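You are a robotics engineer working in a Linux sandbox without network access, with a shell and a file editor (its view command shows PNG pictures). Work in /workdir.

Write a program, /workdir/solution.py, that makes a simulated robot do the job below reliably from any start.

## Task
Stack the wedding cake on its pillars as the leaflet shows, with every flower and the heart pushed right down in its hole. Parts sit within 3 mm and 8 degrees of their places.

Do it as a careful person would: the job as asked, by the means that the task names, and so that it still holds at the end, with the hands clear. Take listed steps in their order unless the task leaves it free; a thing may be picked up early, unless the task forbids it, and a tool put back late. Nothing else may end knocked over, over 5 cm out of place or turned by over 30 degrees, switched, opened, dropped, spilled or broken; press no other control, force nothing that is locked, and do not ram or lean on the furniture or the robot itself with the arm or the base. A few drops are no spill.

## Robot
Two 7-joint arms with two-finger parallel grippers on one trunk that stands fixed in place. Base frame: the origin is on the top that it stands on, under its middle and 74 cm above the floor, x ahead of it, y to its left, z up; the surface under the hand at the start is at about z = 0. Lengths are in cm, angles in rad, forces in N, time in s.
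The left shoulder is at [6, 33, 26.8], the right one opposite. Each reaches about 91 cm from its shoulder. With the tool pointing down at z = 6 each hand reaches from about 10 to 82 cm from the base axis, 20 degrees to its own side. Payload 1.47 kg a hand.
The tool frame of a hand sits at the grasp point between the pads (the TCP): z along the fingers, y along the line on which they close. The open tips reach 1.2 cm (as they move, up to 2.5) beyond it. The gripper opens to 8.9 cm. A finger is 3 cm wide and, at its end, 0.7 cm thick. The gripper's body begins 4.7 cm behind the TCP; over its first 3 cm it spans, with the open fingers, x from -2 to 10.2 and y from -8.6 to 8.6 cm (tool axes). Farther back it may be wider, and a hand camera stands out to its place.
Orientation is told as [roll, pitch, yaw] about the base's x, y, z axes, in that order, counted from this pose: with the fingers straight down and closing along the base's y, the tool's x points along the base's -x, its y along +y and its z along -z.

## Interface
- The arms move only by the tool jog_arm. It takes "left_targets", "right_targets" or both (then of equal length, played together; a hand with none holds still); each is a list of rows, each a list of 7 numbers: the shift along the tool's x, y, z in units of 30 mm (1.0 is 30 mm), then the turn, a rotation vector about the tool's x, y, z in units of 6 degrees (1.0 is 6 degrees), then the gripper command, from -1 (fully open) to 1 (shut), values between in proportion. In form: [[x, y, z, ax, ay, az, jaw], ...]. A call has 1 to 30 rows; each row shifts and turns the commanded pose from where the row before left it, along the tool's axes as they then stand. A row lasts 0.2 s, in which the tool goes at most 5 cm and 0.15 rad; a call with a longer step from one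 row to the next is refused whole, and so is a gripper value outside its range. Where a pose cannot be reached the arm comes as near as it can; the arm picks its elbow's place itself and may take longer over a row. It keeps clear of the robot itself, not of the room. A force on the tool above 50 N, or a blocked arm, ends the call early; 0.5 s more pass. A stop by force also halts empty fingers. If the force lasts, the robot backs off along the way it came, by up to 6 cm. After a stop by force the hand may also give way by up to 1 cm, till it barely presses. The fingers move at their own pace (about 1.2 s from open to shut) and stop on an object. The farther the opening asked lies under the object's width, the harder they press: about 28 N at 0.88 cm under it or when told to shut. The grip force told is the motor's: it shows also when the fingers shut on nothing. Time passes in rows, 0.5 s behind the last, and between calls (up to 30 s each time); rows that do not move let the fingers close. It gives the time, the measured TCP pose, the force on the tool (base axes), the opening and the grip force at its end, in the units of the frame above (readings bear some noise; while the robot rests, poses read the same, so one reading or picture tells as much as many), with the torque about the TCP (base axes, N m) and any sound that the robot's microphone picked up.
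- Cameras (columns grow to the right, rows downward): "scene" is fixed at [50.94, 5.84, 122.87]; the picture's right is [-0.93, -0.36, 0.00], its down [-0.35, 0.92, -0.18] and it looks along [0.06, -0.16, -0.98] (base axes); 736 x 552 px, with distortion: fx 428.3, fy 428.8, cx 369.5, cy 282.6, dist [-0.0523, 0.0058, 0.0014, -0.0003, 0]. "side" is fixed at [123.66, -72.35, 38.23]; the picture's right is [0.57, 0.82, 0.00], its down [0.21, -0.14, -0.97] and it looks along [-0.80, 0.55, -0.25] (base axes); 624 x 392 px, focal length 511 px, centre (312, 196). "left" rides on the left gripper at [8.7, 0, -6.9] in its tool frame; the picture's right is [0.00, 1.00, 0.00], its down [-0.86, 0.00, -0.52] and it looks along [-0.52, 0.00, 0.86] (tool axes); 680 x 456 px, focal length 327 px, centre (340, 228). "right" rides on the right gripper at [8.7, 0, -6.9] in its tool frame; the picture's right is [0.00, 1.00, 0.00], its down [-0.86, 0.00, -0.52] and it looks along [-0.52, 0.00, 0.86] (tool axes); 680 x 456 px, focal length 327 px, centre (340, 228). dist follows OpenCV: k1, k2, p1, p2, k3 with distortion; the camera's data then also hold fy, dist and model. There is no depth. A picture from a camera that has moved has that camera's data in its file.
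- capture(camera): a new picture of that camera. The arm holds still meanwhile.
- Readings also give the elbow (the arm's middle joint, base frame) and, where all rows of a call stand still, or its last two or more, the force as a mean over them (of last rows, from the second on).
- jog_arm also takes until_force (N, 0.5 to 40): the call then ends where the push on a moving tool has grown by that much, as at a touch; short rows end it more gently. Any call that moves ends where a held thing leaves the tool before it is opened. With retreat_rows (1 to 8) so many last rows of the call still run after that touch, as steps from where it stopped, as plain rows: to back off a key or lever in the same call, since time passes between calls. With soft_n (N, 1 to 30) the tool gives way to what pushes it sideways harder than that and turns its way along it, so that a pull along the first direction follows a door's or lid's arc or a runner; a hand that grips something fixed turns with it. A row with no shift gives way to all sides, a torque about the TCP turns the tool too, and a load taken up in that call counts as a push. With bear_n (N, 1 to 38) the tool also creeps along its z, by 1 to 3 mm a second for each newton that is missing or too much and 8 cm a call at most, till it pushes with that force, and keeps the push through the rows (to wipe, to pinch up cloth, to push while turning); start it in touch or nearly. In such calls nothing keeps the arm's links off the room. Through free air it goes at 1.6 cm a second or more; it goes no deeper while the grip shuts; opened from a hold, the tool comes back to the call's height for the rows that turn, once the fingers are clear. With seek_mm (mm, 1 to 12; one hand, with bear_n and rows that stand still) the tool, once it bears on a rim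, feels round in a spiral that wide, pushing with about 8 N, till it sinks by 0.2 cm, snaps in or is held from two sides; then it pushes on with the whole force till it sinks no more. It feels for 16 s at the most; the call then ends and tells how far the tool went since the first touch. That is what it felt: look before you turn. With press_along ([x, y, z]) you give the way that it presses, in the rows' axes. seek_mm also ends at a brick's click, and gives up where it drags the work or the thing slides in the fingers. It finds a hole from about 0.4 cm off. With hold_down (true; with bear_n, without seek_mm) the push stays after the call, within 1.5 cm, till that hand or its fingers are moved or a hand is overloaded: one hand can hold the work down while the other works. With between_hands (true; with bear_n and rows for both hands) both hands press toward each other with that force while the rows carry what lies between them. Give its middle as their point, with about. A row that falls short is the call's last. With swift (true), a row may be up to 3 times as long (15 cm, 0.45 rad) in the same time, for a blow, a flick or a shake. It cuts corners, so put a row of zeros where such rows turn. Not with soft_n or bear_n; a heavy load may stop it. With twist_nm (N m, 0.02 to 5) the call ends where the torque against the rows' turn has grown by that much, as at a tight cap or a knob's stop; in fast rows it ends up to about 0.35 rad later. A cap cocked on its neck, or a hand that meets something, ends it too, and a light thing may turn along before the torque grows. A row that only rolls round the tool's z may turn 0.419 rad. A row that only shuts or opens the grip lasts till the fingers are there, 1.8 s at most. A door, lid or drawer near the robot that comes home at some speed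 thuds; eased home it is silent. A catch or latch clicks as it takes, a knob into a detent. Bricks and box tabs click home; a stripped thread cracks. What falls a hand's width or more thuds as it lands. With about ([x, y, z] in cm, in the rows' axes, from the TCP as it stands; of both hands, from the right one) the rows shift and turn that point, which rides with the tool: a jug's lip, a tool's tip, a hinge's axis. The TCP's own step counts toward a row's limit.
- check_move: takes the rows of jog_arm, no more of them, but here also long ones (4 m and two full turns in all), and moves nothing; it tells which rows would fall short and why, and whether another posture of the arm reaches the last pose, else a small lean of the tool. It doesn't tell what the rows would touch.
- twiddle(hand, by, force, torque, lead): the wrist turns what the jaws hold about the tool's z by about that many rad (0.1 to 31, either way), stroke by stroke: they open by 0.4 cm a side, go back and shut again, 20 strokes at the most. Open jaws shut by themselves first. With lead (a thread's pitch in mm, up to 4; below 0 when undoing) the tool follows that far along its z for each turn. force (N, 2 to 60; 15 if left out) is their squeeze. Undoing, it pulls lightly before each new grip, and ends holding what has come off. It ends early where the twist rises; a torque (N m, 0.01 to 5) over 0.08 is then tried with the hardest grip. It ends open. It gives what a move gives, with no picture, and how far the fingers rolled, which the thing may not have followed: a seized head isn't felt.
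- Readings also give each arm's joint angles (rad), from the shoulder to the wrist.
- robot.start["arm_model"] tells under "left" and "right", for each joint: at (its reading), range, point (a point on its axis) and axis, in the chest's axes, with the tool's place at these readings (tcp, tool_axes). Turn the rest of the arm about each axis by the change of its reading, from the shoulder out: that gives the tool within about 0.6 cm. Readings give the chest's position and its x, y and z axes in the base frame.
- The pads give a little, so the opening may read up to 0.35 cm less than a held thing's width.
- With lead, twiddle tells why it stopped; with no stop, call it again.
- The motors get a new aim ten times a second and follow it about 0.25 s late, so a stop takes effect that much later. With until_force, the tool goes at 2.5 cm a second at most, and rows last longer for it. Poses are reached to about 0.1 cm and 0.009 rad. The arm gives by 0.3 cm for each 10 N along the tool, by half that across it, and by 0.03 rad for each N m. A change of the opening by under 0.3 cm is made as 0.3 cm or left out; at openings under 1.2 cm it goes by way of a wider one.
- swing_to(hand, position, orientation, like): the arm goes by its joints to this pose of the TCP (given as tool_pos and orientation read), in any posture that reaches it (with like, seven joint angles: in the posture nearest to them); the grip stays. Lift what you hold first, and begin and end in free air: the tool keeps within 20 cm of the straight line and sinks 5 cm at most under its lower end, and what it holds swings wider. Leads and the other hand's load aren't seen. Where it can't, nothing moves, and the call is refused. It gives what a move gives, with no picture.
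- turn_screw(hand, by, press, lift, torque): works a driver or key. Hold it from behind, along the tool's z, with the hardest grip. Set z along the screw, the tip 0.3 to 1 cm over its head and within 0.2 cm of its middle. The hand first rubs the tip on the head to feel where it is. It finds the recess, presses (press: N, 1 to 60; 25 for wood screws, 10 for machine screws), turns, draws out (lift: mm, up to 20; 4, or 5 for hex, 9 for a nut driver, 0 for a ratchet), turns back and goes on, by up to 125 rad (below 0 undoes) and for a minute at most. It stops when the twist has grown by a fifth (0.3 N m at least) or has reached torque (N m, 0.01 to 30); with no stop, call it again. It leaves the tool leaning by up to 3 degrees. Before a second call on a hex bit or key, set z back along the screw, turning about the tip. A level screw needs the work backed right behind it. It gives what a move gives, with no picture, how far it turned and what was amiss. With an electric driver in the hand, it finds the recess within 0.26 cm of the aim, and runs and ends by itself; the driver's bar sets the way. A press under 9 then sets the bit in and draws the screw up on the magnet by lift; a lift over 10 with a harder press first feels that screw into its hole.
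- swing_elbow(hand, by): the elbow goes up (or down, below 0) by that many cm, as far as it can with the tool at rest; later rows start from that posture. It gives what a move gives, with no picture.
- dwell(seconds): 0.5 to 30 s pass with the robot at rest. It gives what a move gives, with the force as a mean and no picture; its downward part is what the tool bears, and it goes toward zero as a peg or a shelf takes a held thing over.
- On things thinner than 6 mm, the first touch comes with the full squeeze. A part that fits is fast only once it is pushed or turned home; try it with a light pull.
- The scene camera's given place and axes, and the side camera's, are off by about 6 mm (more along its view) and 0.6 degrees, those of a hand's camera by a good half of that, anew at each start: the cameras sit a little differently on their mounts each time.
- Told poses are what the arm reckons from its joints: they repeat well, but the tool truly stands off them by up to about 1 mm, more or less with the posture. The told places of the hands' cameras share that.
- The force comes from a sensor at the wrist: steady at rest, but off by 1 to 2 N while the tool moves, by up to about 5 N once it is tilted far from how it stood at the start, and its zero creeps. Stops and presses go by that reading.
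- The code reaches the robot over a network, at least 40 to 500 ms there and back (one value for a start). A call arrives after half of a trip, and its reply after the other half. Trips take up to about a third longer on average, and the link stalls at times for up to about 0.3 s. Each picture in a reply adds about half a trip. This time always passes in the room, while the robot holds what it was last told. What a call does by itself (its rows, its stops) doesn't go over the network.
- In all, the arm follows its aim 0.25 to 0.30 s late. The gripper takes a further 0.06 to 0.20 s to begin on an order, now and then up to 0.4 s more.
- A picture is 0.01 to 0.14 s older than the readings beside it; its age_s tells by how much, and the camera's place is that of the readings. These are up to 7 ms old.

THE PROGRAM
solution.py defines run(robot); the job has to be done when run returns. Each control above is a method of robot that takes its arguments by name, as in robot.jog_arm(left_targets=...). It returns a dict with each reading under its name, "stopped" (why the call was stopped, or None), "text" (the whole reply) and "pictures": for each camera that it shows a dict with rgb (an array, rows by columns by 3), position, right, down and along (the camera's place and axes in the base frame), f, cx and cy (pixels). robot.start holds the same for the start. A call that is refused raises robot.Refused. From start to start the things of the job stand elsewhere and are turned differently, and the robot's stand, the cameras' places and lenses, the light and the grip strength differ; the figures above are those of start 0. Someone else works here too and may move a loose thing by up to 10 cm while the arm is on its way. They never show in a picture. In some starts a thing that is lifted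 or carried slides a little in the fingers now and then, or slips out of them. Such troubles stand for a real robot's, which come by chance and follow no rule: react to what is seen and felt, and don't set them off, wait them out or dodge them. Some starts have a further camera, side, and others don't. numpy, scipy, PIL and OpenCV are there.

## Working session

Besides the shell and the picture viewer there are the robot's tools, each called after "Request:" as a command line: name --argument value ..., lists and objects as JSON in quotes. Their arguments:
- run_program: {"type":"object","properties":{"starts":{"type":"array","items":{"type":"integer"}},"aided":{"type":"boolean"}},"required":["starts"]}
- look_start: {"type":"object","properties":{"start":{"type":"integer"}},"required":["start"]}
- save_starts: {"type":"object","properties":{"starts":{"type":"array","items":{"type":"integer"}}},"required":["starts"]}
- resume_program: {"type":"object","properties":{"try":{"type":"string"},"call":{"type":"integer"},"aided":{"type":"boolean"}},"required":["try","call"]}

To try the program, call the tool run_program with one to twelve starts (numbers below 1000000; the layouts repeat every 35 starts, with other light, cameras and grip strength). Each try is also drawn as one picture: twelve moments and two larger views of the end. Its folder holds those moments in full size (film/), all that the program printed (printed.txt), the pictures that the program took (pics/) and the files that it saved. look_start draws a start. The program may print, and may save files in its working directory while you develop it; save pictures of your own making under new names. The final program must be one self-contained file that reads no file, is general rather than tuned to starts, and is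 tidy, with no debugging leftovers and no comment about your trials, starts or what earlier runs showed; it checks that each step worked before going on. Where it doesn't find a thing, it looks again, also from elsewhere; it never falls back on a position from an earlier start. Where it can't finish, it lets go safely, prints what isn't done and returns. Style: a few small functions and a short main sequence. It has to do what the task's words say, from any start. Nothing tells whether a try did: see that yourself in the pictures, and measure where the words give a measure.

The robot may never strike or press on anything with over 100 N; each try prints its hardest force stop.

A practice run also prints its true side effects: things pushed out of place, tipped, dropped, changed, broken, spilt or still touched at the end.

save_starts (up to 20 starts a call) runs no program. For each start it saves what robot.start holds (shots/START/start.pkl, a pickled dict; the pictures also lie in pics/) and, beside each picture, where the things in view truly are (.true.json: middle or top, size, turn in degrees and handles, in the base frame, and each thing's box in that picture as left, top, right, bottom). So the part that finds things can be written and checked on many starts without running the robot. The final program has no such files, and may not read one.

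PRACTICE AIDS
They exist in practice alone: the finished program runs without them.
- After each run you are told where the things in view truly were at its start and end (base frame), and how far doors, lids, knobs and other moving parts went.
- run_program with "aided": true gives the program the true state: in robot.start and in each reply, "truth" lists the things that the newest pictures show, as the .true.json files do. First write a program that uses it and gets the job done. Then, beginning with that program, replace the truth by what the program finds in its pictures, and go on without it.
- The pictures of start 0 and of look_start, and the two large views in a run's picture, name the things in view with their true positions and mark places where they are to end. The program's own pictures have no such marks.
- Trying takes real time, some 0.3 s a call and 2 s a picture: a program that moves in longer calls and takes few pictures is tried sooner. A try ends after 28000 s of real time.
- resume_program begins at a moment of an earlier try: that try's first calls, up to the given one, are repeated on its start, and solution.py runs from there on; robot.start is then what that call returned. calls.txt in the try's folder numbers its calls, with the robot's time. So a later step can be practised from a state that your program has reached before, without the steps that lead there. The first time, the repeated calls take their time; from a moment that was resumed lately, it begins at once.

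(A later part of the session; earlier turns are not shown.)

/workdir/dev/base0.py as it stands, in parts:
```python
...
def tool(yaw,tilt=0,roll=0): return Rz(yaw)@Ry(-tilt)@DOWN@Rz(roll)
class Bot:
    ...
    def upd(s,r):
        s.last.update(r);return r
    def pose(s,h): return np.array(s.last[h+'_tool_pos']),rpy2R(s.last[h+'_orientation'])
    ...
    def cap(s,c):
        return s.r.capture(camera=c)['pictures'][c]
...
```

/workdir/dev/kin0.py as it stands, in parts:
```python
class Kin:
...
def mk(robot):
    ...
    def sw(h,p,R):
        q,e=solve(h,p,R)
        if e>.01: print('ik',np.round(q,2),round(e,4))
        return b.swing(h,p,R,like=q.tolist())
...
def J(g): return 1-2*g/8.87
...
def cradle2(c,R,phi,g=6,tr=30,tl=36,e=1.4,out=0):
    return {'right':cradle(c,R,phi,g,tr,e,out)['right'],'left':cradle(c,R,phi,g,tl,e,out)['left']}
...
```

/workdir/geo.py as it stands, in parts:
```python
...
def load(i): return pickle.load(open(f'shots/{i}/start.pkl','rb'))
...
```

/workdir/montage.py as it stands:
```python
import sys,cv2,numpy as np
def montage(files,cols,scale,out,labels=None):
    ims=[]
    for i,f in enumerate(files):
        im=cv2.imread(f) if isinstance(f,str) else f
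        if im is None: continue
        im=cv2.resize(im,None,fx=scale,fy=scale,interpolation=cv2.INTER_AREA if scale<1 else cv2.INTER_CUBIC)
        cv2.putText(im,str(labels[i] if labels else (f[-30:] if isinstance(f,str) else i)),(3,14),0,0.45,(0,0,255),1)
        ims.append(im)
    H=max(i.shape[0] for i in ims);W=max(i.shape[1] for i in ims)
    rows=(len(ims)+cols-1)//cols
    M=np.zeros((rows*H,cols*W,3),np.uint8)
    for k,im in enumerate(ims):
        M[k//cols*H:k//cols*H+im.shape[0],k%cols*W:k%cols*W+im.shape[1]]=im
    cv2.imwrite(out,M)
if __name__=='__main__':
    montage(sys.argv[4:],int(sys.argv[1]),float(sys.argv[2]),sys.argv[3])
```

View /workdir/tmp/m.png

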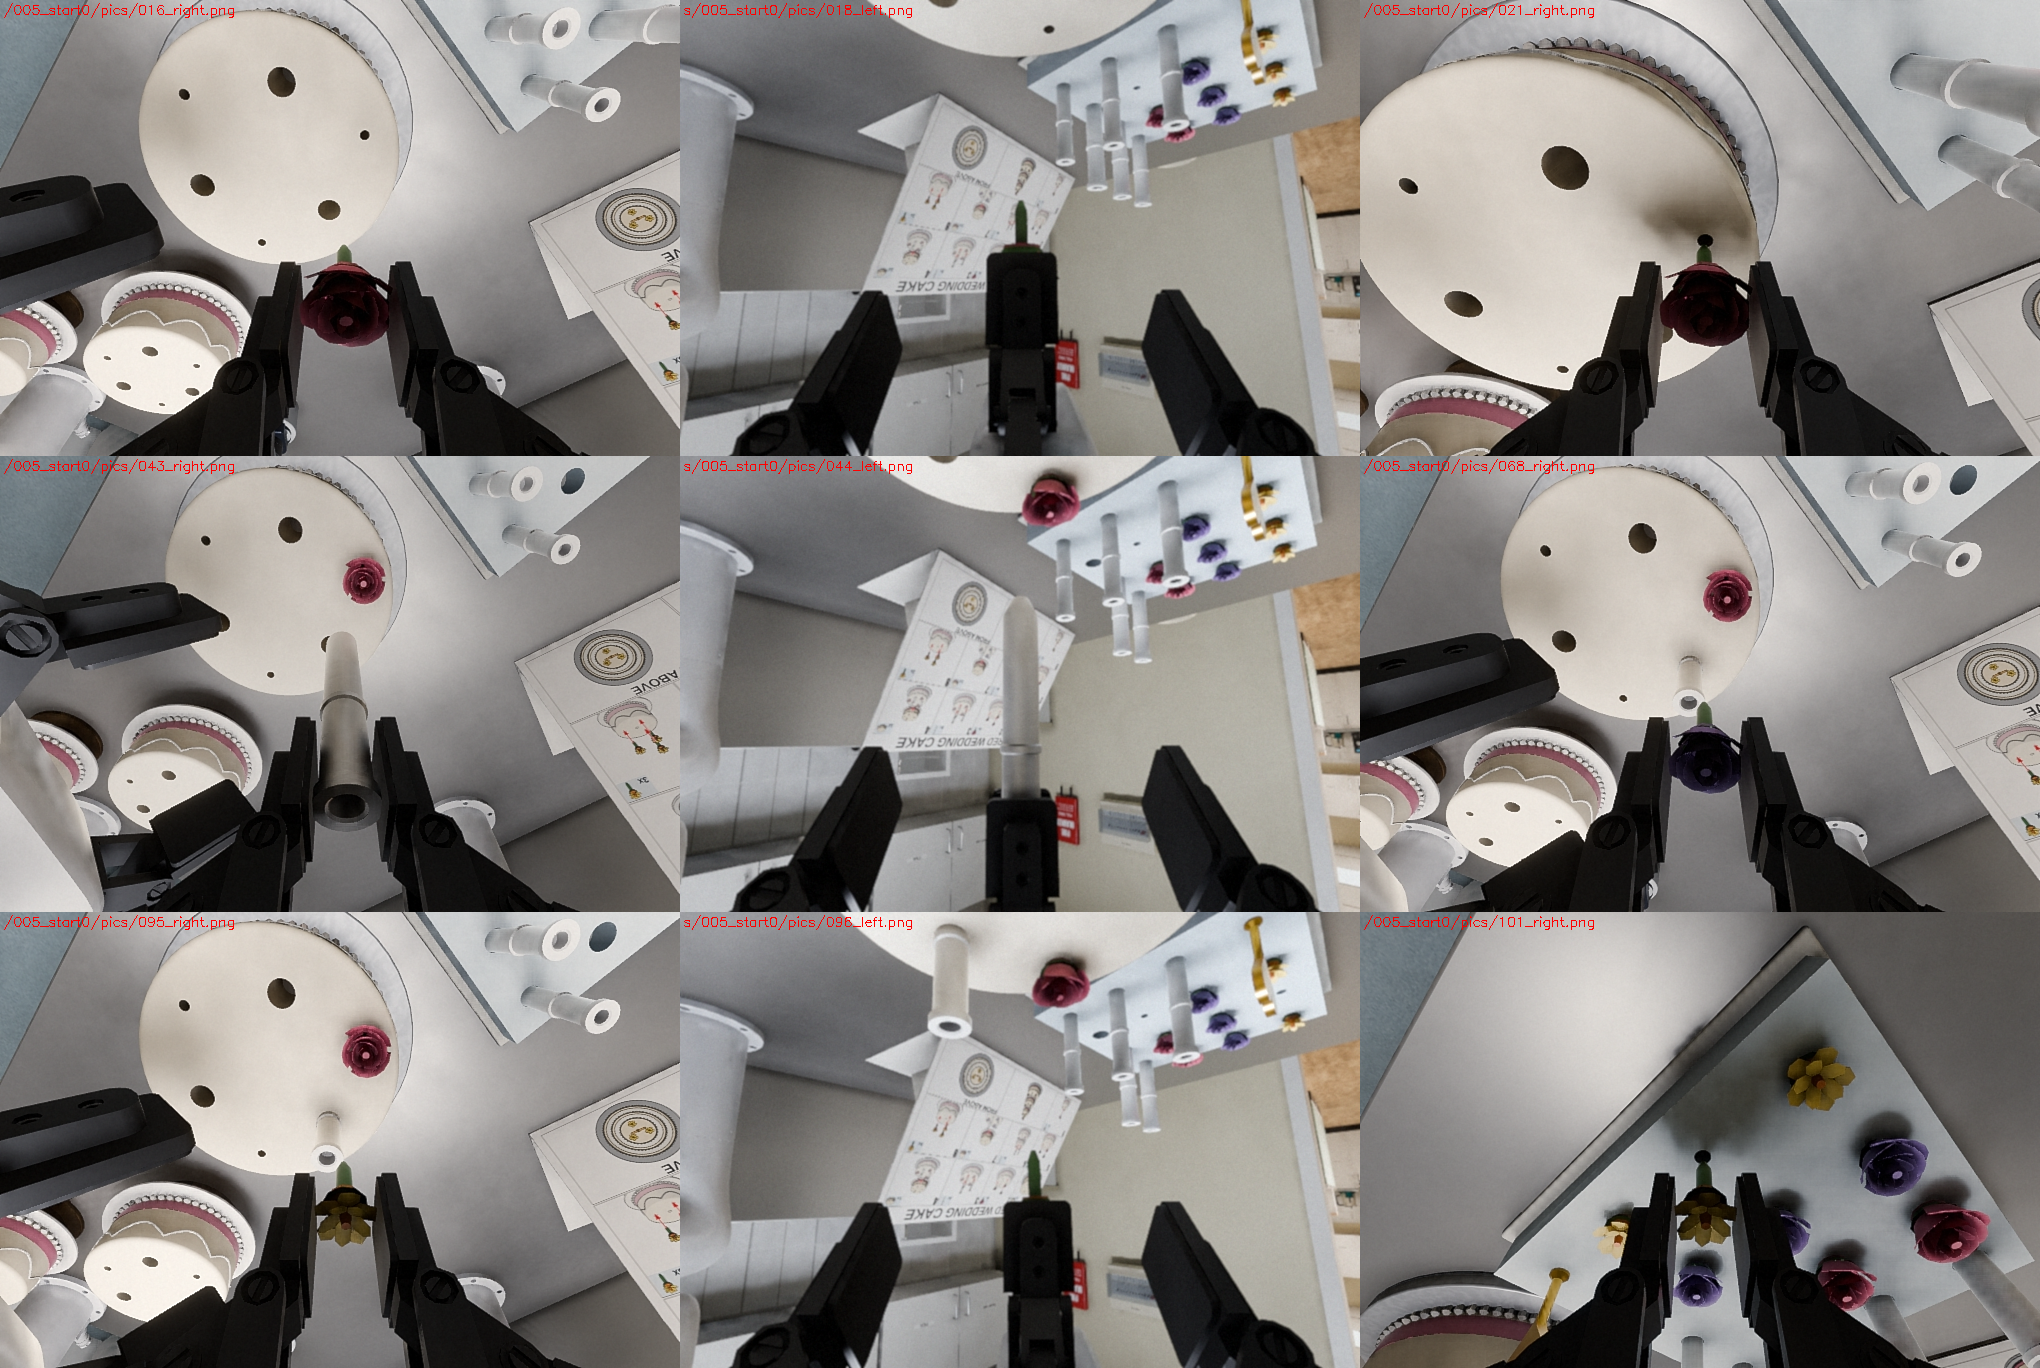

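```bash
cd /workdir && cat > dev/e5.py <<'EOF'
def quiet(b):
    def go(h,p=None,R=None,jaw=None,step=3.,astep=.12,say=False,**kw):
        p0,R0=b.pose(h);p=p0 if p is None else np.array(p,float);R=R0 if R is None else R
        if jaw is not None: b.jaw[h]=jaw
        rows=b.rows(p0,R0,p,R,b.jaw[h],step,astep)
        for i in range(0,len(rows),30):
            r=b.upd(b.r.jog_arm(**{h+'_targets':rows[i:i+30]},**kw))
            if r['stopped']: break
        if say or (r['stopped'] and not kw): print('  ',r[h+'_tool_pos'],'F',r[h+'_contact_force'],'gap',r[h+'_finger_gap'],r[h+'_finger_force'],(r['stopped'] or '')[:60],r.get('sound'))
        return r
    b.go=go
def pol(C,r,a): return np.array(C[:2])+r*np.array([np.cos(np.radians(a)),np.sin(np.radians(a))])
def both(b,path,step=1.5,say=True,**kw):
    rows={'left':[],'right':[]};cur={h:b.pose(h) for h in rows}
    for w in path:
        n=max(max(len(b.rows(*cur[h],*w[h],0,step,.05)) for h in rows),1)
        for h in rows: rows[h]+=b.rows(*cur[h],*w[h],b.jaw[h],n=n)
        cur=w
    for i in range(0,len(rows['left']),30):
        r=b.upd(b.r.jog_arm(left_targets=rows['left'][i:i+30],right_targets=rows['right'][i:i+30],**kw))
        if r['stopped']: break
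    if say: print(' ',[(h[0],np.round(b.pose(h)[0]-cur[h][0],2).tolist(),r[h+'_contact_force'],np.round(r[h+'_joint angles'],1).tolist()) for h in rows],r['stopped'])
    return r
def part(b,xy,z,w,foot,tgt,zs,forces,R=tool(180),R2=tool(180),depth=3.2):
    L=z-foot;zc=zs+L+4
    b.sw('right',[*xy,max(zc,25)],R)
    b.go('right',[*xy,z+4],R,jaw=J(w+1.2));b.go('right',[*xy,z],R,step=1.5);b.go('right',jaw=J(max(0,w-.7)),say=True)
    b.go('right',[*xy,z+3],R,step=1,say=True);b.go('right',[*xy,zc],R);b.go('right',[*tgt,zc],R2);b.go('right',[*tgt,zs+L+.5],R2);b.go('right',[*tgt,zs+L+.5],R2)
    b.cap('right')
    for f in forces:
        b.go('right',[*tgt,zs+L-depth],R2,step=.3,until_force=f,say=True)
        r=b.upd(b.r.dwell(seconds=.5));print('    f',f,r['right_tool_pos'],r['right_contact_force'],'foot',round(r['right_tool_pos'][2]-L,2))
    b.go('right',jaw=J(w+1.2));b.go('right',[*tgt,zs+L+4],R2)
def run(robot):
    b=mk(robot);quiet(b);C=(47.58,-6.53);b.jaw={'left':J(6),'right':J(6)}
    for h in ('left','right'): b.go(h,b.pose(h)[0]+np.array([1,1,0])*(2 if h=='left' else -2)+[0,0,16])
    b.sw('left',[35,40,35],tool(180))
    print('purple')
    for xy,a,F in (((64.9,-24.2),-72.55,(3,3,3,3)),((69.2,-28.4),47.45,(12,)),((73.4,-32.7),167.45,(25,))): part(b,xy,6.5,2.75,1.2,pol(C,5.16,a),21.2,F)
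    print('short')
    for xy,a in (((52.8,-27.9),-132.55),((56.7,-23.9),-12.55),((60.7,-19.9),107.45)): part(b,xy,11.9,1.92,.8,pol(C,4.27,a),21.2,(3,),depth=8)
    b.cap('right')
    zt=b.pose('right')[0][2]-4-21.2
    print('TOP')
    M=np.array([24.3,28.3,4.]);phi=70;dphi=-3.85;g=5
    def at(c,ph,out=0): return cradle2(c,6.8,ph,g,20,28,1.6,out)
    b.sw('right',[35,5,42],tool(phi+180,-20))
    w=at(M+[0,0,12],phi,1.5)
    for h in w: b.sw(h,*w[h]);b.jaw[h]=J(g)
    both(b,[at(M,phi,1.5)])
    b.cap('left');b.cap('right');b.cap('side')
    for o in (.3,0,-.2):
        print('out',o);both(b,[at(M,phi,o)],step=.3)
    for dz in (.3,.6,1,2):
        print('dz',dz);both(b,[at(M+[0,0,dz],phi,-.2)],step=.3)
    b.cap('left');b.cap('right');b.cap('side')
    D=np.array([47.58,-6.53,30])
    both(b,[at(np.r_[M[:2],D[2]],phi,-.2)])
    both(b,[at(D,phi+dphi,-.2)])
    b.cap('left');b.cap('right');b.cap('side')
    for z in (28,27.4,27,26.7,26.4,26.1,25.8,25.5):
        print('z',z);r=both(b,[at(np.r_[D[:2],z],phi+dphi,-.2)],step=.3)
        if r['left_contact_force'][2]+r['right_contact_force'][2]>0: break
    both(b,[at(np.r_[D[:2],z],phi+dphi,2)],step=.3)
    b.cap('left');b.cap('side')
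    both(b,[at(np.r_[D[:2],z+12],phi+dphi,4)])
    b.sw('left',[35,40,40],tool(180));b.sw('right',[50,-28,42],tool(180))
    print('daisies');zs=z+.2+6.2
    for xy,a,F in (((68.9,-20.2),-72.55,(3,3,3,3)),((73.2,-24.5),47.45,(12,)),((77.4,-28.7),167.45,(12,))): part(b,xy,6.4,2.36,1.2,pol(C,3.08,a),zs,F)
    print('heart')
    part(b,(64.7,-16.0),9.5,.8,1.2,C,zs,(3,3,3,3,8),R=tool(135),R2=tool(135-3.85+6.3))
    b.cap('right');b.cap('side')
    b.go('right',[50,-28,50],tool(180))
EOF
cat dev/base0.py dev/kin0.py dev/e5.py > solution.py
```

```text
(no output)
```

Request:
resume_program --try "006_start0" --call 81

```text
start 0: the program ran to its end; ended at 449 s after 201 calls; force stops 0; side effects: wc yellow1 on the floor; picture: runs/007_start0/film.png
truly, at the start (base frame, cm): bottom cake tier middle [47.6, -6.6, 4.4], turned 138.0 degrees; large sugar rose middle [69.4, -36.6, 3.6], turned 135.0 degrees; large sugar rose middle [65.2, -32.4, 3.6], turned 135.0 degrees; large sugar rose middle [61.0, -28.1, 3.6], turned 135.0 degrees; long cake pillar middle [65.5, -40.6, 7.4], turned 135.0 degrees; long cake pillar middle [61.2, -36.3, 7.4], turned 135.0 degrees; long cake pillar middle [57.0, -32.1, 7.4], turned 135.0 degrees; middle cake tier middle [24.1, 8.0, 7.0], turned 142.0 degrees; small sugar rose middle [73.4, -32.7, 3.4], turned 135.0 degrees; small sugar rose middle [69.2, -28.4, 3.4], turned 135.0 degrees; small sugar rose middle [64.9, -24.2, 3.4], turned 135.0 degrees; short cake pillar middle [60.7, -19.9, 6.6], turned 135.0 degrees; short cake pillar middle [56.7, -23.9, 6.6], turned 135.0 degrees; short cake pillar middle [52.8, -27.9, 6.6], turned 135.0 degrees; top cake tier middle [24.3, 28.3, 6.7], turned 142.0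 degrees; yellow sugar daisy middle [77.4, -28.7, 3.2], turned 135.0 degrees
truly, at the end (base frame, cm): bottom cake tier middle [47.6, -6.6, 4.4], turned 138.0 degrees; large sugar rose middle [69.4, -36.6, 3.6], turned 135.0 degrees; large sugar rose middle [65.2, -32.4, 3.6], turned 135.0 degrees; large sugar rose middle [61.0, -28.1, 3.6], turned 135.0 degrees; long cake pillar middle [45.8, -0.9, 7.7], turned 134.0 degrees; long cake pillar middle [53.5, -7.9, 7.8], turned 135.0 degrees; long cake pillar middle [43.6, -11.0, 7.7], turned 133.0 degrees; middle cake tier middle [47.6, -6.7, 17.3], turned 138.0 degrees; small sugar rose middle [42.5, -5.6, 21.0], turned 166.0 degrees; small sugar rose middle [51.1, -2.9, 21.0], turned 133.0 degrees; small sugar rose middle [49.2, -11.6, 21.0], turned 137.0 degrees; short cake pillar middle [36.6, 10.9, 0.8], turned 7.0 degrees; short cake pillar middle [51.8, -7.6, 20.5], turned 124.0 degrees; short cake pillar middle [44.7, -9.8, 20.5], turned 153.0 degrees; top cake tier middle [43.2, -4.4, 26.5], turned -165.0 degrees; yellow sugar daisy middle [4.3, -25.8, 0.8], turned 145.0 degrees
 -0.012, 1.648, -0.222]
right swing [ 50 -28  42] [50.04, -28.04, 42.0] None q [0.152, -0.073, -0.037, 1.569, -0.002, 1.644, 0.113]
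daisies
ik [ 0.2   0.64  0.    0.66 -0.    1.8   0.2 ] 0.1188
refused it found no way there; nothing moved
   [68.92, -20.23, 6.46] F [0.1, 0.1, -0.1] gap 2.36 16.2  None
   [68.87, -20.24, 9.36] F [0.3, 0.1, 0.1] gap 2.36 16.8  None
   [48.54, -9.41, 34.6] F [0.2, 0.6, 1.6] gap 2.36 16.7  None
    f 3 [48.53, -9.43, 34.55] [0.1, 0.5, 1.4] foot 29.35
   [48.52, -9.51, 34.49] F [-0.2, 0.4, 1.3] gap 2.36 17.5  None
    f 3 [48.52, -9.51, 34.5] [-0.1, 0.5, 0.5] foot 29.3
   [48.53, -9.48, 34.52] F [0.3, 0.3, 0.1] gap 2.36 16.6  None
    f 3 [48.51, -9.47, 34.52] [0.2, 0.4, 0.1] foot 29.32
   [48.51, -9.47, 34.52] F [0.2, 0.4, 0.1] gap 2.36 16.8  None
    f 3 [48.51, -9.47, 34.52] [0.3, 0.4, 0.2] foot 29.32
ik [ 0.12  0.65  0.    0.68 -0.    1.72  0.13] 0.1903
refused it found no way there; nothing moved
   [73.32, -24.53, 6.46] F [0.3, 0.2, 0.0] gap 2.36 17.1  None
   [73.11, -24.47, 9.34] F [0.3, 0.1, -0.5] gap 2.36 16.4  None
   [49.69, -4.26, 35.68] F [0.5, -0.1, 1.7] gap 2.31 16.0 stopped in row 13 (right hand): the force on the tool change None
    f 12 [49.69, -4.25, 35.7] [0.3, 0.3, 0.7] foot 30.5
ik [ 0.07  0.95  0.07  0.18 -0.07  1.95  0.08] 0.3052
refused it found no way there; nothing moved
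   [77.51, -28.64, 6.39] F [0.4, 0.2, 0.2] gap 2.36 16.5  None
   [77.29, -28.74, 9.36] F [0.2, 0.3, -0.5] gap 2.36 17.1  None
   [44.58, -5.76, 38.13] F [0.2, 0.2, 0.0] gap 2.31 16.9 stopped in row 5 (right hand): the force on the tool changed None
    f 12 [44.59, -5.77, 38.13] [0.2, 0.2, 0.0] foot 32.93
heart
ik [ 0.28  0.84  0.09  0.18 -0.08  2.1   1.08] 0.1082
refused it found no way there; nothing moved
   [64.71, -15.97, 9.48] F [-0.2, 0.0, 0.1] gap 0.59 26.9  None
   [64.71, -16.08, 12.49] F [0.2, 0.5, -0.3] gap 0.59 27.3  None
   [47.64, -6.6, 37.58] F [0.2, 0.4, -0.3] gap 0.59 26.5  None
    f 3 [47.65, -6.59, 37.62] [0.2, 0.3, -0.3] foot 29.32
   [47.54, -6.53, 37.61] F [0.1, 0.4, -0.3] gap 0.59 27.1  None
    f 3 [47.53, -6.55, 37.61] [0.3, 0.3, -0.1] foot 29.31
   [47.65, -6.54, 37.59] F [0.3, 0.5, -0.1] gap 0.59 27.1  None
    f 3 [47.64, -6.53, 37.59] [0.2, 0.5, -0.1] foot 29.29
   [47.53, -6.54, 37.59] F [0.2, 0.4, -0.1] gap 0.59 26.7  None
    f 3 [47.54, -6.55, 37.59] [0.2, 0.3, 0.0] foot 29.29
   [47.55, -6.55, 37.58] F [0.3, 0.1, -0.2] gap 0.59 27.2  None
    f 8 [47.55, -6.55, 37.58] [0.2, 0.2, -0.2] foot 29.28
```

```bash
cd /workdir && cut -c1-260 runs/007_start0/printed.txt | head -75; ls runs/007_start0/pics | grep png | tr '\n' ' '
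```

```text
left swing [35 40 35] [34.96, 40.05, 34.97] None q [-0.225, -0.611, -0.01, 2.238, -0.003, 1.511, -0.234]
purple
right swing [ 64.9 -24.2  30.5] [64.94, -24.24, 30.56] None q [0.145, 0.435, 0.005, 1.243, -0.003, 1.464, 0.152]
   [64.91, -24.18, 6.55] F [0.0, 0.2, 0.2] gap 2.75 15.9  None
   [64.89, -24.19, 9.5] F [-0.1, 0.3, 0.1] gap 2.75 16.3  None
   [49.14, -11.52, 24.15] F [0.1, 0.1, 0.9] gap 2.75 16.4 stopped in row 11 (right hand): the force on the tool change None
    f 3 [49.14, -11.52, 24.15] [-0.1, 0.1, 0.4] foot 18.85
   [49.17, -11.47, 24.15] F [-0.1, -0.1, 0.4] gap 2.75 16.3 stopped in row 2 (right hand): the force on the tool changed None
    f 3 [49.18, -11.47, 24.15] [0.0, 0.0, 0.2] foot 18.85
   [49.17, -11.48, 24.15] F [-0.1, 0.1, 0.6] gap 2.75 16.7 stopped in row 3 (right hand): the force on the tool changed None
    f 3 [49.16, -11.48, 24.15] [-0.1, -0.2, 0.3] foot 18.85
   [49.19, -11.47, 24.16] F [-0.1, 0.1, 0.7] gap 2.75 16.2 stopped in row 3 (right hand): the force on the tool changed None
    f 3 [49.18, -11.48, 24.16] [-0.3, 0.2, 0.3] foot 18.86
right swing [ 69.2 -28.4  30.5] [69.19, -28.38, 30.51] None q [0.07, 0.625, 0.002, 0.948, 0.002, 1.566, 0.07]
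   [69.18, -28.44, 6.49] F [0.0, -0.1, 0.2] gap 2.75 17.0  None
   [69.22, -28.43, 9.49] F [-0.1, 0.2, -0.2] gap 2.75 16.2  None
   [51.14, -2.65, 24.06] F [-0.5, -0.3, 9.5] gap 2.75 17.1  None
    f 12 [51.14, -2.64, 24.06] [-0.3, -0.2, 9.4] foot 18.76
ik [-0.    1.06  0.08  0.2  -0.08  1.87  0.02] 0.0421
refused it found no way there; nothing moved
   [73.36, -32.69, 6.51] F [-0.2, 0.1, 0.2] gap 2.75 16.6  None
   [73.44, -32.75, 9.51] F [0.5, 0.3, -0.1] gap 2.75 16.6  None
   [42.65, -5.27, 24.1] F [-4.9, -3.6, 12.3] gap 2.75 16.4  None
    f 25 [42.66, -5.27, 24.1] [-4.6, -3.4, 12.2] foot 18.8
short
right swing [ 52.8 -27.9  36.3] [52.79, -27.97, 36.36] None q [0.145, -0.017, -0.038, 1.672, 0.0, 1.489, 0.108]
   [52.82, -27.91, 11.89] F [0.1, 0.2, 0.1] gap 1.92 16.6  None
   [52.8, -27.87, 14.84] F [0.0, 0.2, -0.6] gap 1.92 16.8  None
   [44.7, -9.7, 25.71] F [0.1, 0.2, 0.5] gap 1.84 15.1 stopped in row 27 (right hand): the force on the tool change None
    f 3 [44.7, -9.7, 25.71] [0.1, 0.1, 0.2] foot 14.61
right swing [ 56.7 -23.9  36.3] [56.6, -23.76, 36.24] None q [0.143, 0.138, 0.042, 1.491, -0.007, 1.515, 0.185]
   [56.66, -23.93, 11.86] F [0.1, 0.3, 0.0] gap 1.92 16.2  None
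   [56.72, -23.86, 14.79] F [0.0, 0.2, -0.5] gap 1.92 16.9  None
   [51.78, -7.49, 25.77] F [0.2, 0.0, 0.6] gap 1.92 17.0 stopped in row 26 (right hand): the force on the tool change None
    f 3 [51.78, -7.48, 25.77] [0.2, -0.1, 0.3] foot 14.67
right swing [ 60.7 -19.9  36.3] [60.62, -19.78, 36.24] None q [0.23, 0.325, 0.009, 1.237, 0.0, 1.576, 0.237]
   [60.75, -19.92, 11.87] F [0.2, 0.2, 0.0] gap 1.92 16.6  None
   [60.75, -19.9, 14.91] F [0.1, 0.5, -0.4] gap 1.92 17.0  None
   [46.3, -2.44, 32.23] F [0.0, 0.1, 0.5] gap 1.92 17.3 stopped in row 4 (right hand): the force on the tool changed None
    f 3 [46.3, -2.44, 32.23] [0.0, 0.1, 0.4] foot 21.13
TOP
right swing [35  5 42] [34.96, 5.0, 42.06] None q [0.787, -0.243, 0.068, 1.854, 0.143, 1.206, -0.393]
right swing [21.  19.4 16.1] [21.02, 19.35, 16.1] None q [1.248, 0.131, 0.047, 2.215, -0.086, 0.449, 0.147]
left swing [27.6 37.2 15.9] [27.49, 37.19, 15.78] None q [-0.475, -0.499, -0.037, 2.717, 0.305, 1.314, 0.585]
  [('l', [0.06, -0.04, 0.04], [-0.3, -0.5, 0.4], [-0.4, -0.1, -0.0, 2.8, 0.4, 0.9, 0.4]), ('r', [-0.01, -0.02, -0.06], [0.1, 0.3, 0.3], [1.3, 0.4, 0.0, 2.3, -0.2, 0.1, 0.2])] None
out 0.3
  [('l', [0.01, 0.07, 0.0], [-0.1, 0.5, 0.4], [-0.4, -0.2, -0.0, 2.9, 0.4, 0.9, 0.4]), ('r', [-0.05, 0.03, -0.0], [0.0, 0.2, 0.0], [1.3, 0.4, -0.0, 2.2, -0.2, 0.1, 0.2])] None
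out 0
  [('l', [0.01, -0.06, -0.02], [-0.2, 0.2, 0.3], [-0.4, -0.2, -0.0, 2.9, 0.5, 0.8, 0.4]), ('r', [-0.02, 0.01, 0.01], [0.3, 0.3, 0.3], [1.3, 0.4, 0.0, 2.2, -0.1, 0.2, 0.2])] None
out -0.2
  [('l', [0.04, 0.04, -0.02], [0.2, 0.0, 0.2], [-0.4, -0.2, -0.0, 2.9, 0.5, 0.8, 0.4]), ('r', [0.08, -0.04, -0.0], [-0.3, -0.3, 0.2], [1.3, 0.4, 0.0, 2.2, -0.2, 0.2, 0.2])] None
dz 0.3
  [('l', [0.01, 0.04, -0.01], [1.0, 1.9, -0.7], [-0.4, -0.2, -0.0, 2.9, 0.5, 0.9, 0.4]), ('r', [-0.05, -0.05, -0.13], [-1.0, -1.9, -0.9], [1.3, 0.4, 0.0, 2.2, -0.2, 0.2, 0.2])] None
dz 0.6
  [('l', [0.09, 0.04, 0.02], [1.0, 3.4, -0.8], [-0.4, -0.2, -0.0, 2.9, 0.4, 0.9, 0.4]), ('r', [0.01, -0.05, 0.08], [-1.1, -3.3, -0.9], [1.3, 0.4, 0.0, 2.2, -0.1, 0.2, 0.2])] None
dz 1
  [('l', [-0.01, 0.06, 0.07], [1.3, 5.0, -0.5], [-0.4, -0.2, -0.0, 2.9, 0.4, 0.9, 0.4]), ('r', [-0.04, -0.06, -0.02], [-1.5, -4.6, -1.1], [1.3, 0.4, 0.0, 2.2, -0.1, 0.2, 0.2])] None
dz 2
  [('l', [0.06, 0.05, 0.0], [1.2, 4.8, -0.5], [-0.4, -0.3, -0.0, 2.9, 0.4, 0.9, 0.5]), ('r', [-0.01, -0.06, -0.02], [-1.2, -4.7, -1.0], [1.2, 0.4, 0.0, 2.2, -0.1, 0.2, 0.2])] None
  [('l', [-0.11, -0.04, -0.01], [2.3, 7.3, -0.8], [-0.4, -0.7, -0.1, 2.4, 0.3, 1.7, 0.7]), ('r', [-0.12, -0.11, 0.05], [-2.1, -7.5, -1.0], [1.2, 0.0, 0.1, 1.9, -0.0, 0.8, 0.1])] None
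  [('l', [0.12, 0.01, -0.26], [0.8, 4.4, -0.7], [-0.1, 0.3, 0.6, 1.6, 0.4, 1.3, 1.5]), ('r', [0.12, -0.02, 0.2], [-1.2, -4.7, -0.7], [1.0, -0.4, -0.5, 2.3, 0.0, 1.0, -0.7])] None
z 28
  [('l', [0.03, 0.0, 0.01], [1.3, 4.2, -0.5], [-0.1, 0.3, 0.6, 1.7, 0.4, 1.2, 1.5]), ('r', [0.02, 0.0, -0.07], [-1.0, -4.4, -1.1], [1.0, -0.4, -0.5, 2.3, 0.0, 0.9, -0.7])] None
z 27.4
  [('l', [0.04, -0.04, 0.02], [1.5, 4.8, -0.5], [-0.1, 0.3, 0.6, 1.7, 0.4, 1.2, 1.5]), ('r', [-0.0, -0.01, -0.03], [-1.4, -4.9, -0.8], [1.0, -0.4, -0.5, 2.3, 0.0, 0.9, -0.7])] None
z 27
  [('l', [-0.04, 0.02, -0.07], [1.8, 3.7, -0.5], [-0.1, 0.3, 0.6, 1.7, 0.4, 1.2, 1.5]), ('r', [-0.0, -0.01, 0.05], [-1.5, -3.9, -0.9], [1.0, -0.4, -0.6, 2.4, 0.0, 0.9, -0.7])] None
z 26.7
  [('l', [0.02, 0.0, 0.06], [1.0, 3.8, -0.5], [-0.0, 0.3, 0.6, 1.7, 0.4, 1.2, 1.5]), ('r', [-0.04, 0.02, 0.02], [-0.8, -4.0, -0.8], [1.0, -0.4, -0.5, 2.4, 0.0, 0.9, -0.7])] None
z 26.4
  [('l', [-0.02, -0.02, 0.01], [1.7, 4.5, -0.4], [-0.0, 0.3, 0.6, 1.7, 0.4, 1.2, 1.5]), ('r', [-0.02, 0.01, -0.02], [-1.9, -4.8, -0.1], [1.0, -0.4, -0.5, 2.4, 0.0, 0.9, -0.7])] None
z 26.1
  [('l', [-0.03, -0.08, 0.03], [1.7, 3.1, -0.3], [-0.1, 0.3, 0.6, 1.7, 0.4, 1.2, 1.5]), ('r', [0.04, 0.01, 0.13], [-1.5, -3.6, 0.9], [1.0, -0.4, -0.6, 2.4, 0.0, 0.8, -0.7])] None
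  [('l', [-0.14, -0.31, 0.06], [-0.2, -0.4, 0.2], [-0.1, 0.3, 0.5, 1.7, 0.4, 1.2, 1.5]), ('r', [-0.02, 0.07, -0.15], [0.3, 0.2, 0.2], [0.9, -0.5, -0.6, 2.4, 0.0, 0.9, -0.8])] None
  [('l', [-0.02, 0.07, -0.09], [-0.1, -0.3, 0.1], [-0.1, 0.3, 0.5, 1.4, 0.4, 1.5, 1.6]), ('r', [0.01, 0.13, 0.04], [0.4, 0.4, 0.1], [0.9, -0.5, -0.5, 2.1, -0.0, 1.2, -0.7])] None
102_side.png 118_right.png 141_right.png 158_right.png 174_right.png 190_right.png 206_right.png 211_right.png 217_left.png 218_right.png 219_side.png 227_left.png 228_right.png 229_side.png 233_left.png 234_right.png 235_side.png 243_left.png 244_side.png 259_right.png 280_right.png 295_right.png 310_right.png 324_right.png 325_side.png 
```

View /workdir/runs/007_start0/film.png

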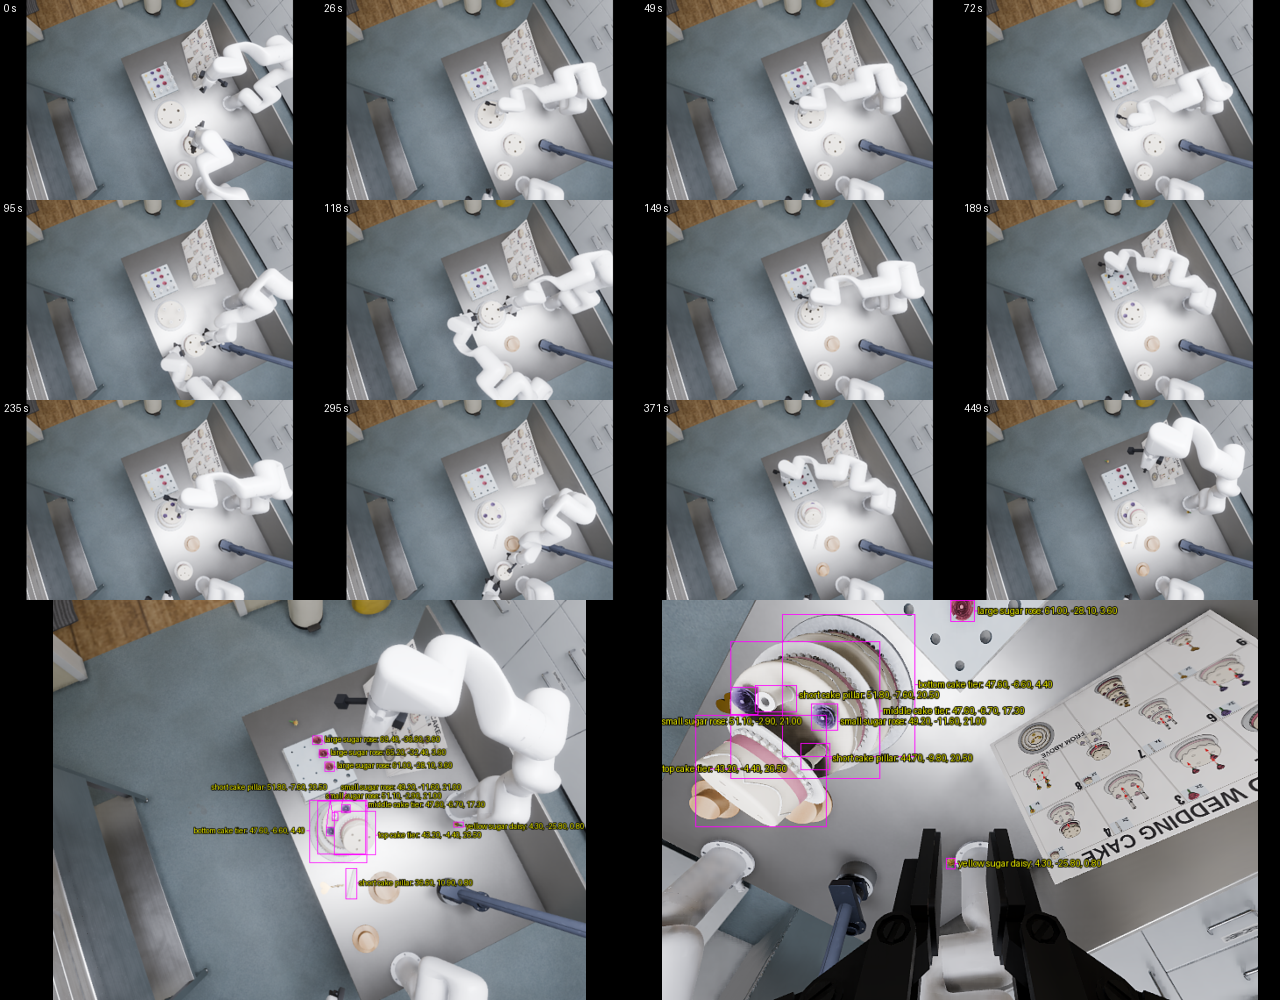

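```bash
cd /workdir && d=runs/007_start0/pics; python3 montage.py 3 1 tmp/m.png $d/141_right.png $d/158_right.png $d/174_right.png $d/190_right.png $d/206_right.png $d/211_right.png; python3 -c "
import json
for n in ('118','141','158','174','190','206'):
    print(n,json.load(open(f'runs/007_start0/pics/{n}_right.json')))"; sed -n 82,175p runs/007_start0/calls.txt | tr '\n' ';'
```

```text
118 {'position': [57.69, -11.43, 33.78], 'right': [-0.0004, -1.0, -0.0002], 'down': [-0.8567, 0.0002, 0.5159], 'along': [-0.5159, 0.0002, -0.8567], 'f': 327.3, 'cx': 340.0, 'cy': 228.0, 'age_s': 0.042}
141 {'position': [59.65, -2.64, 33.91], 'right': [0.0003, -1.0, 0.001], 'down': [-0.8578, 0.0003, 0.5138], 'along': [-0.5138, -0.0009, -0.8578], 'f': 327.3, 'cx': 340.0, 'cy': 228.0, 'age_s': 0.031}
158 {'position': [51.12, -5.39, 33.87], 'right': [0.0087, -1.0, -0.0052], 'down': [-0.8552, -0.0101, 0.5183], 'along': [-0.5183, -0.0001, -0.8552], 'f': 327.3, 'cx': 340.0, 'cy': 228.0, 'age_s': 0.04}
174 {'position': [53.37, -9.7, 39.64], 'right': [0.0008, -1.0, -0.0005], 'down': [-0.855, -0.001, 0.5187], 'along': [-0.5187, -0.0, -0.855], 'f': 327.3, 'cx': 340.0, 'cy': 228.0, 'age_s': 0.04}
190 {'position': [60.37, -7.4, 39.71], 'right': [0.0009, -1.0, 0.001], 'down': [-0.856, -0.0003, 0.517], 'along': [-0.517, -0.0013, -0.856], 'f': 327.3, 'cx': 340.0, 'cy': 228.0, 'age_s': 0.031}
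206 {'position': [54.93, -2.43, 39.67], 'right': [0.0016, -1.0, -0.0014], 'down': [-0.8562, -0.0021, 0.5167], 'along': [-0.5167, 0.0003, -0.8562], 'f': 327.3, 'cx': 340.0, 'cy': 228.0, 'age_s': 0.039}
82 120.9 s jog_arm;83 122.9 s jog_arm;84 125.7 s swing_to;85 128.3 s swing_to;86 130.6 s jog_arm;87 131.9 s jog_arm;88 133.8 s jog_arm;89 135.2 s jog_arm;90 137.5 s jog_arm;91 139.8 s jog_arm;92 141.0 s jog_arm;93 142.0 s jog_arm;94 142.2 s capture;95 145.3 s jog_arm;96 146.5 s dwell;97 147.7 s jog_arm;98 148.9 s dwell;99 150.2 s jog_arm;100 151.4 s dwell;101 152.6 s jog_arm;102 153.9 s dwell;103 155.2 s jog_arm;104 156.6 s jog_arm;105 159.4 s swing_to;106 161.8 s jog_arm;107 163.1 s jog_arm;108 166.0 s jog_arm;109 167.6 s jog_arm;110 169.9 s jog_arm;111 173.0 s jog_arm;112 174.3 s jog_arm;113 175.3 s jog_arm;114 175.5 s capture;115 179.0 s jog_arm;116 180.2 s dwell;117 182.0 s jog_arm;118 183.3 s jog_arm;119 187.4 s jog_arm;120 188.8 s jog_arm;121 190.8 s jog_arm;122 192.3 s jog_arm;123 194.5 s jog_arm;124 198.2 s jog_arm;125 199.4 s jog_arm;126 200.4 s jog_arm;127 200.6 s capture;128 204.1 s jog_arm;129 205.3 s dwell;130 207.3 s jog_arm;131 208.6 s jog_arm;132 210.4 s swing_to;133 212.6 s jog_arm;134 214.0 s jog_arm;135 216.1 s jog_arm;136 217.6 s jog_arm;137 220.0 s jog_arm;138 222.1 s jog_arm;139 223.3 s jog_arm;140 224.2 s jog_arm;141 224.5 s capture;142 230.6 s jog_arm;143 231.8 s dwell;144 233.2 s jog_arm;145 234.8 s jog_arm;146 237.1 s swing_to;147 240.0 s jog_arm;148 241.6 s jog_arm;149 243.5 s jog_arm;150 245.8 s jog_arm;151 248.2 s jog_arm;152 250.1 s jog_arm;153 251.3 s jog_arm;154 252.2 s jog_arm;155 252.5 s capture;156 258.6 s jog_arm;157 259.8 s dwell;158 260.9 s jog_arm;159 262.6 s jog_arm;160 264.9 s swing_to;161 267.9 s jog_arm;162 269.2 s jog_arm;163 271.3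 s jog_arm;164 272.9 s jog_arm;165 275.2 s jog_arm;166 277.6 s jog_arm;167 278.7 s jog_arm;168 279.7 s jog_arm;169 279.9 s capture;170 281.6 s jog_arm;171 282.9 s dwell;172 284.2 s jog_arm;173 285.4 s jog_arm;174 285.6 s capture;175 288.0 s swing_to;
```

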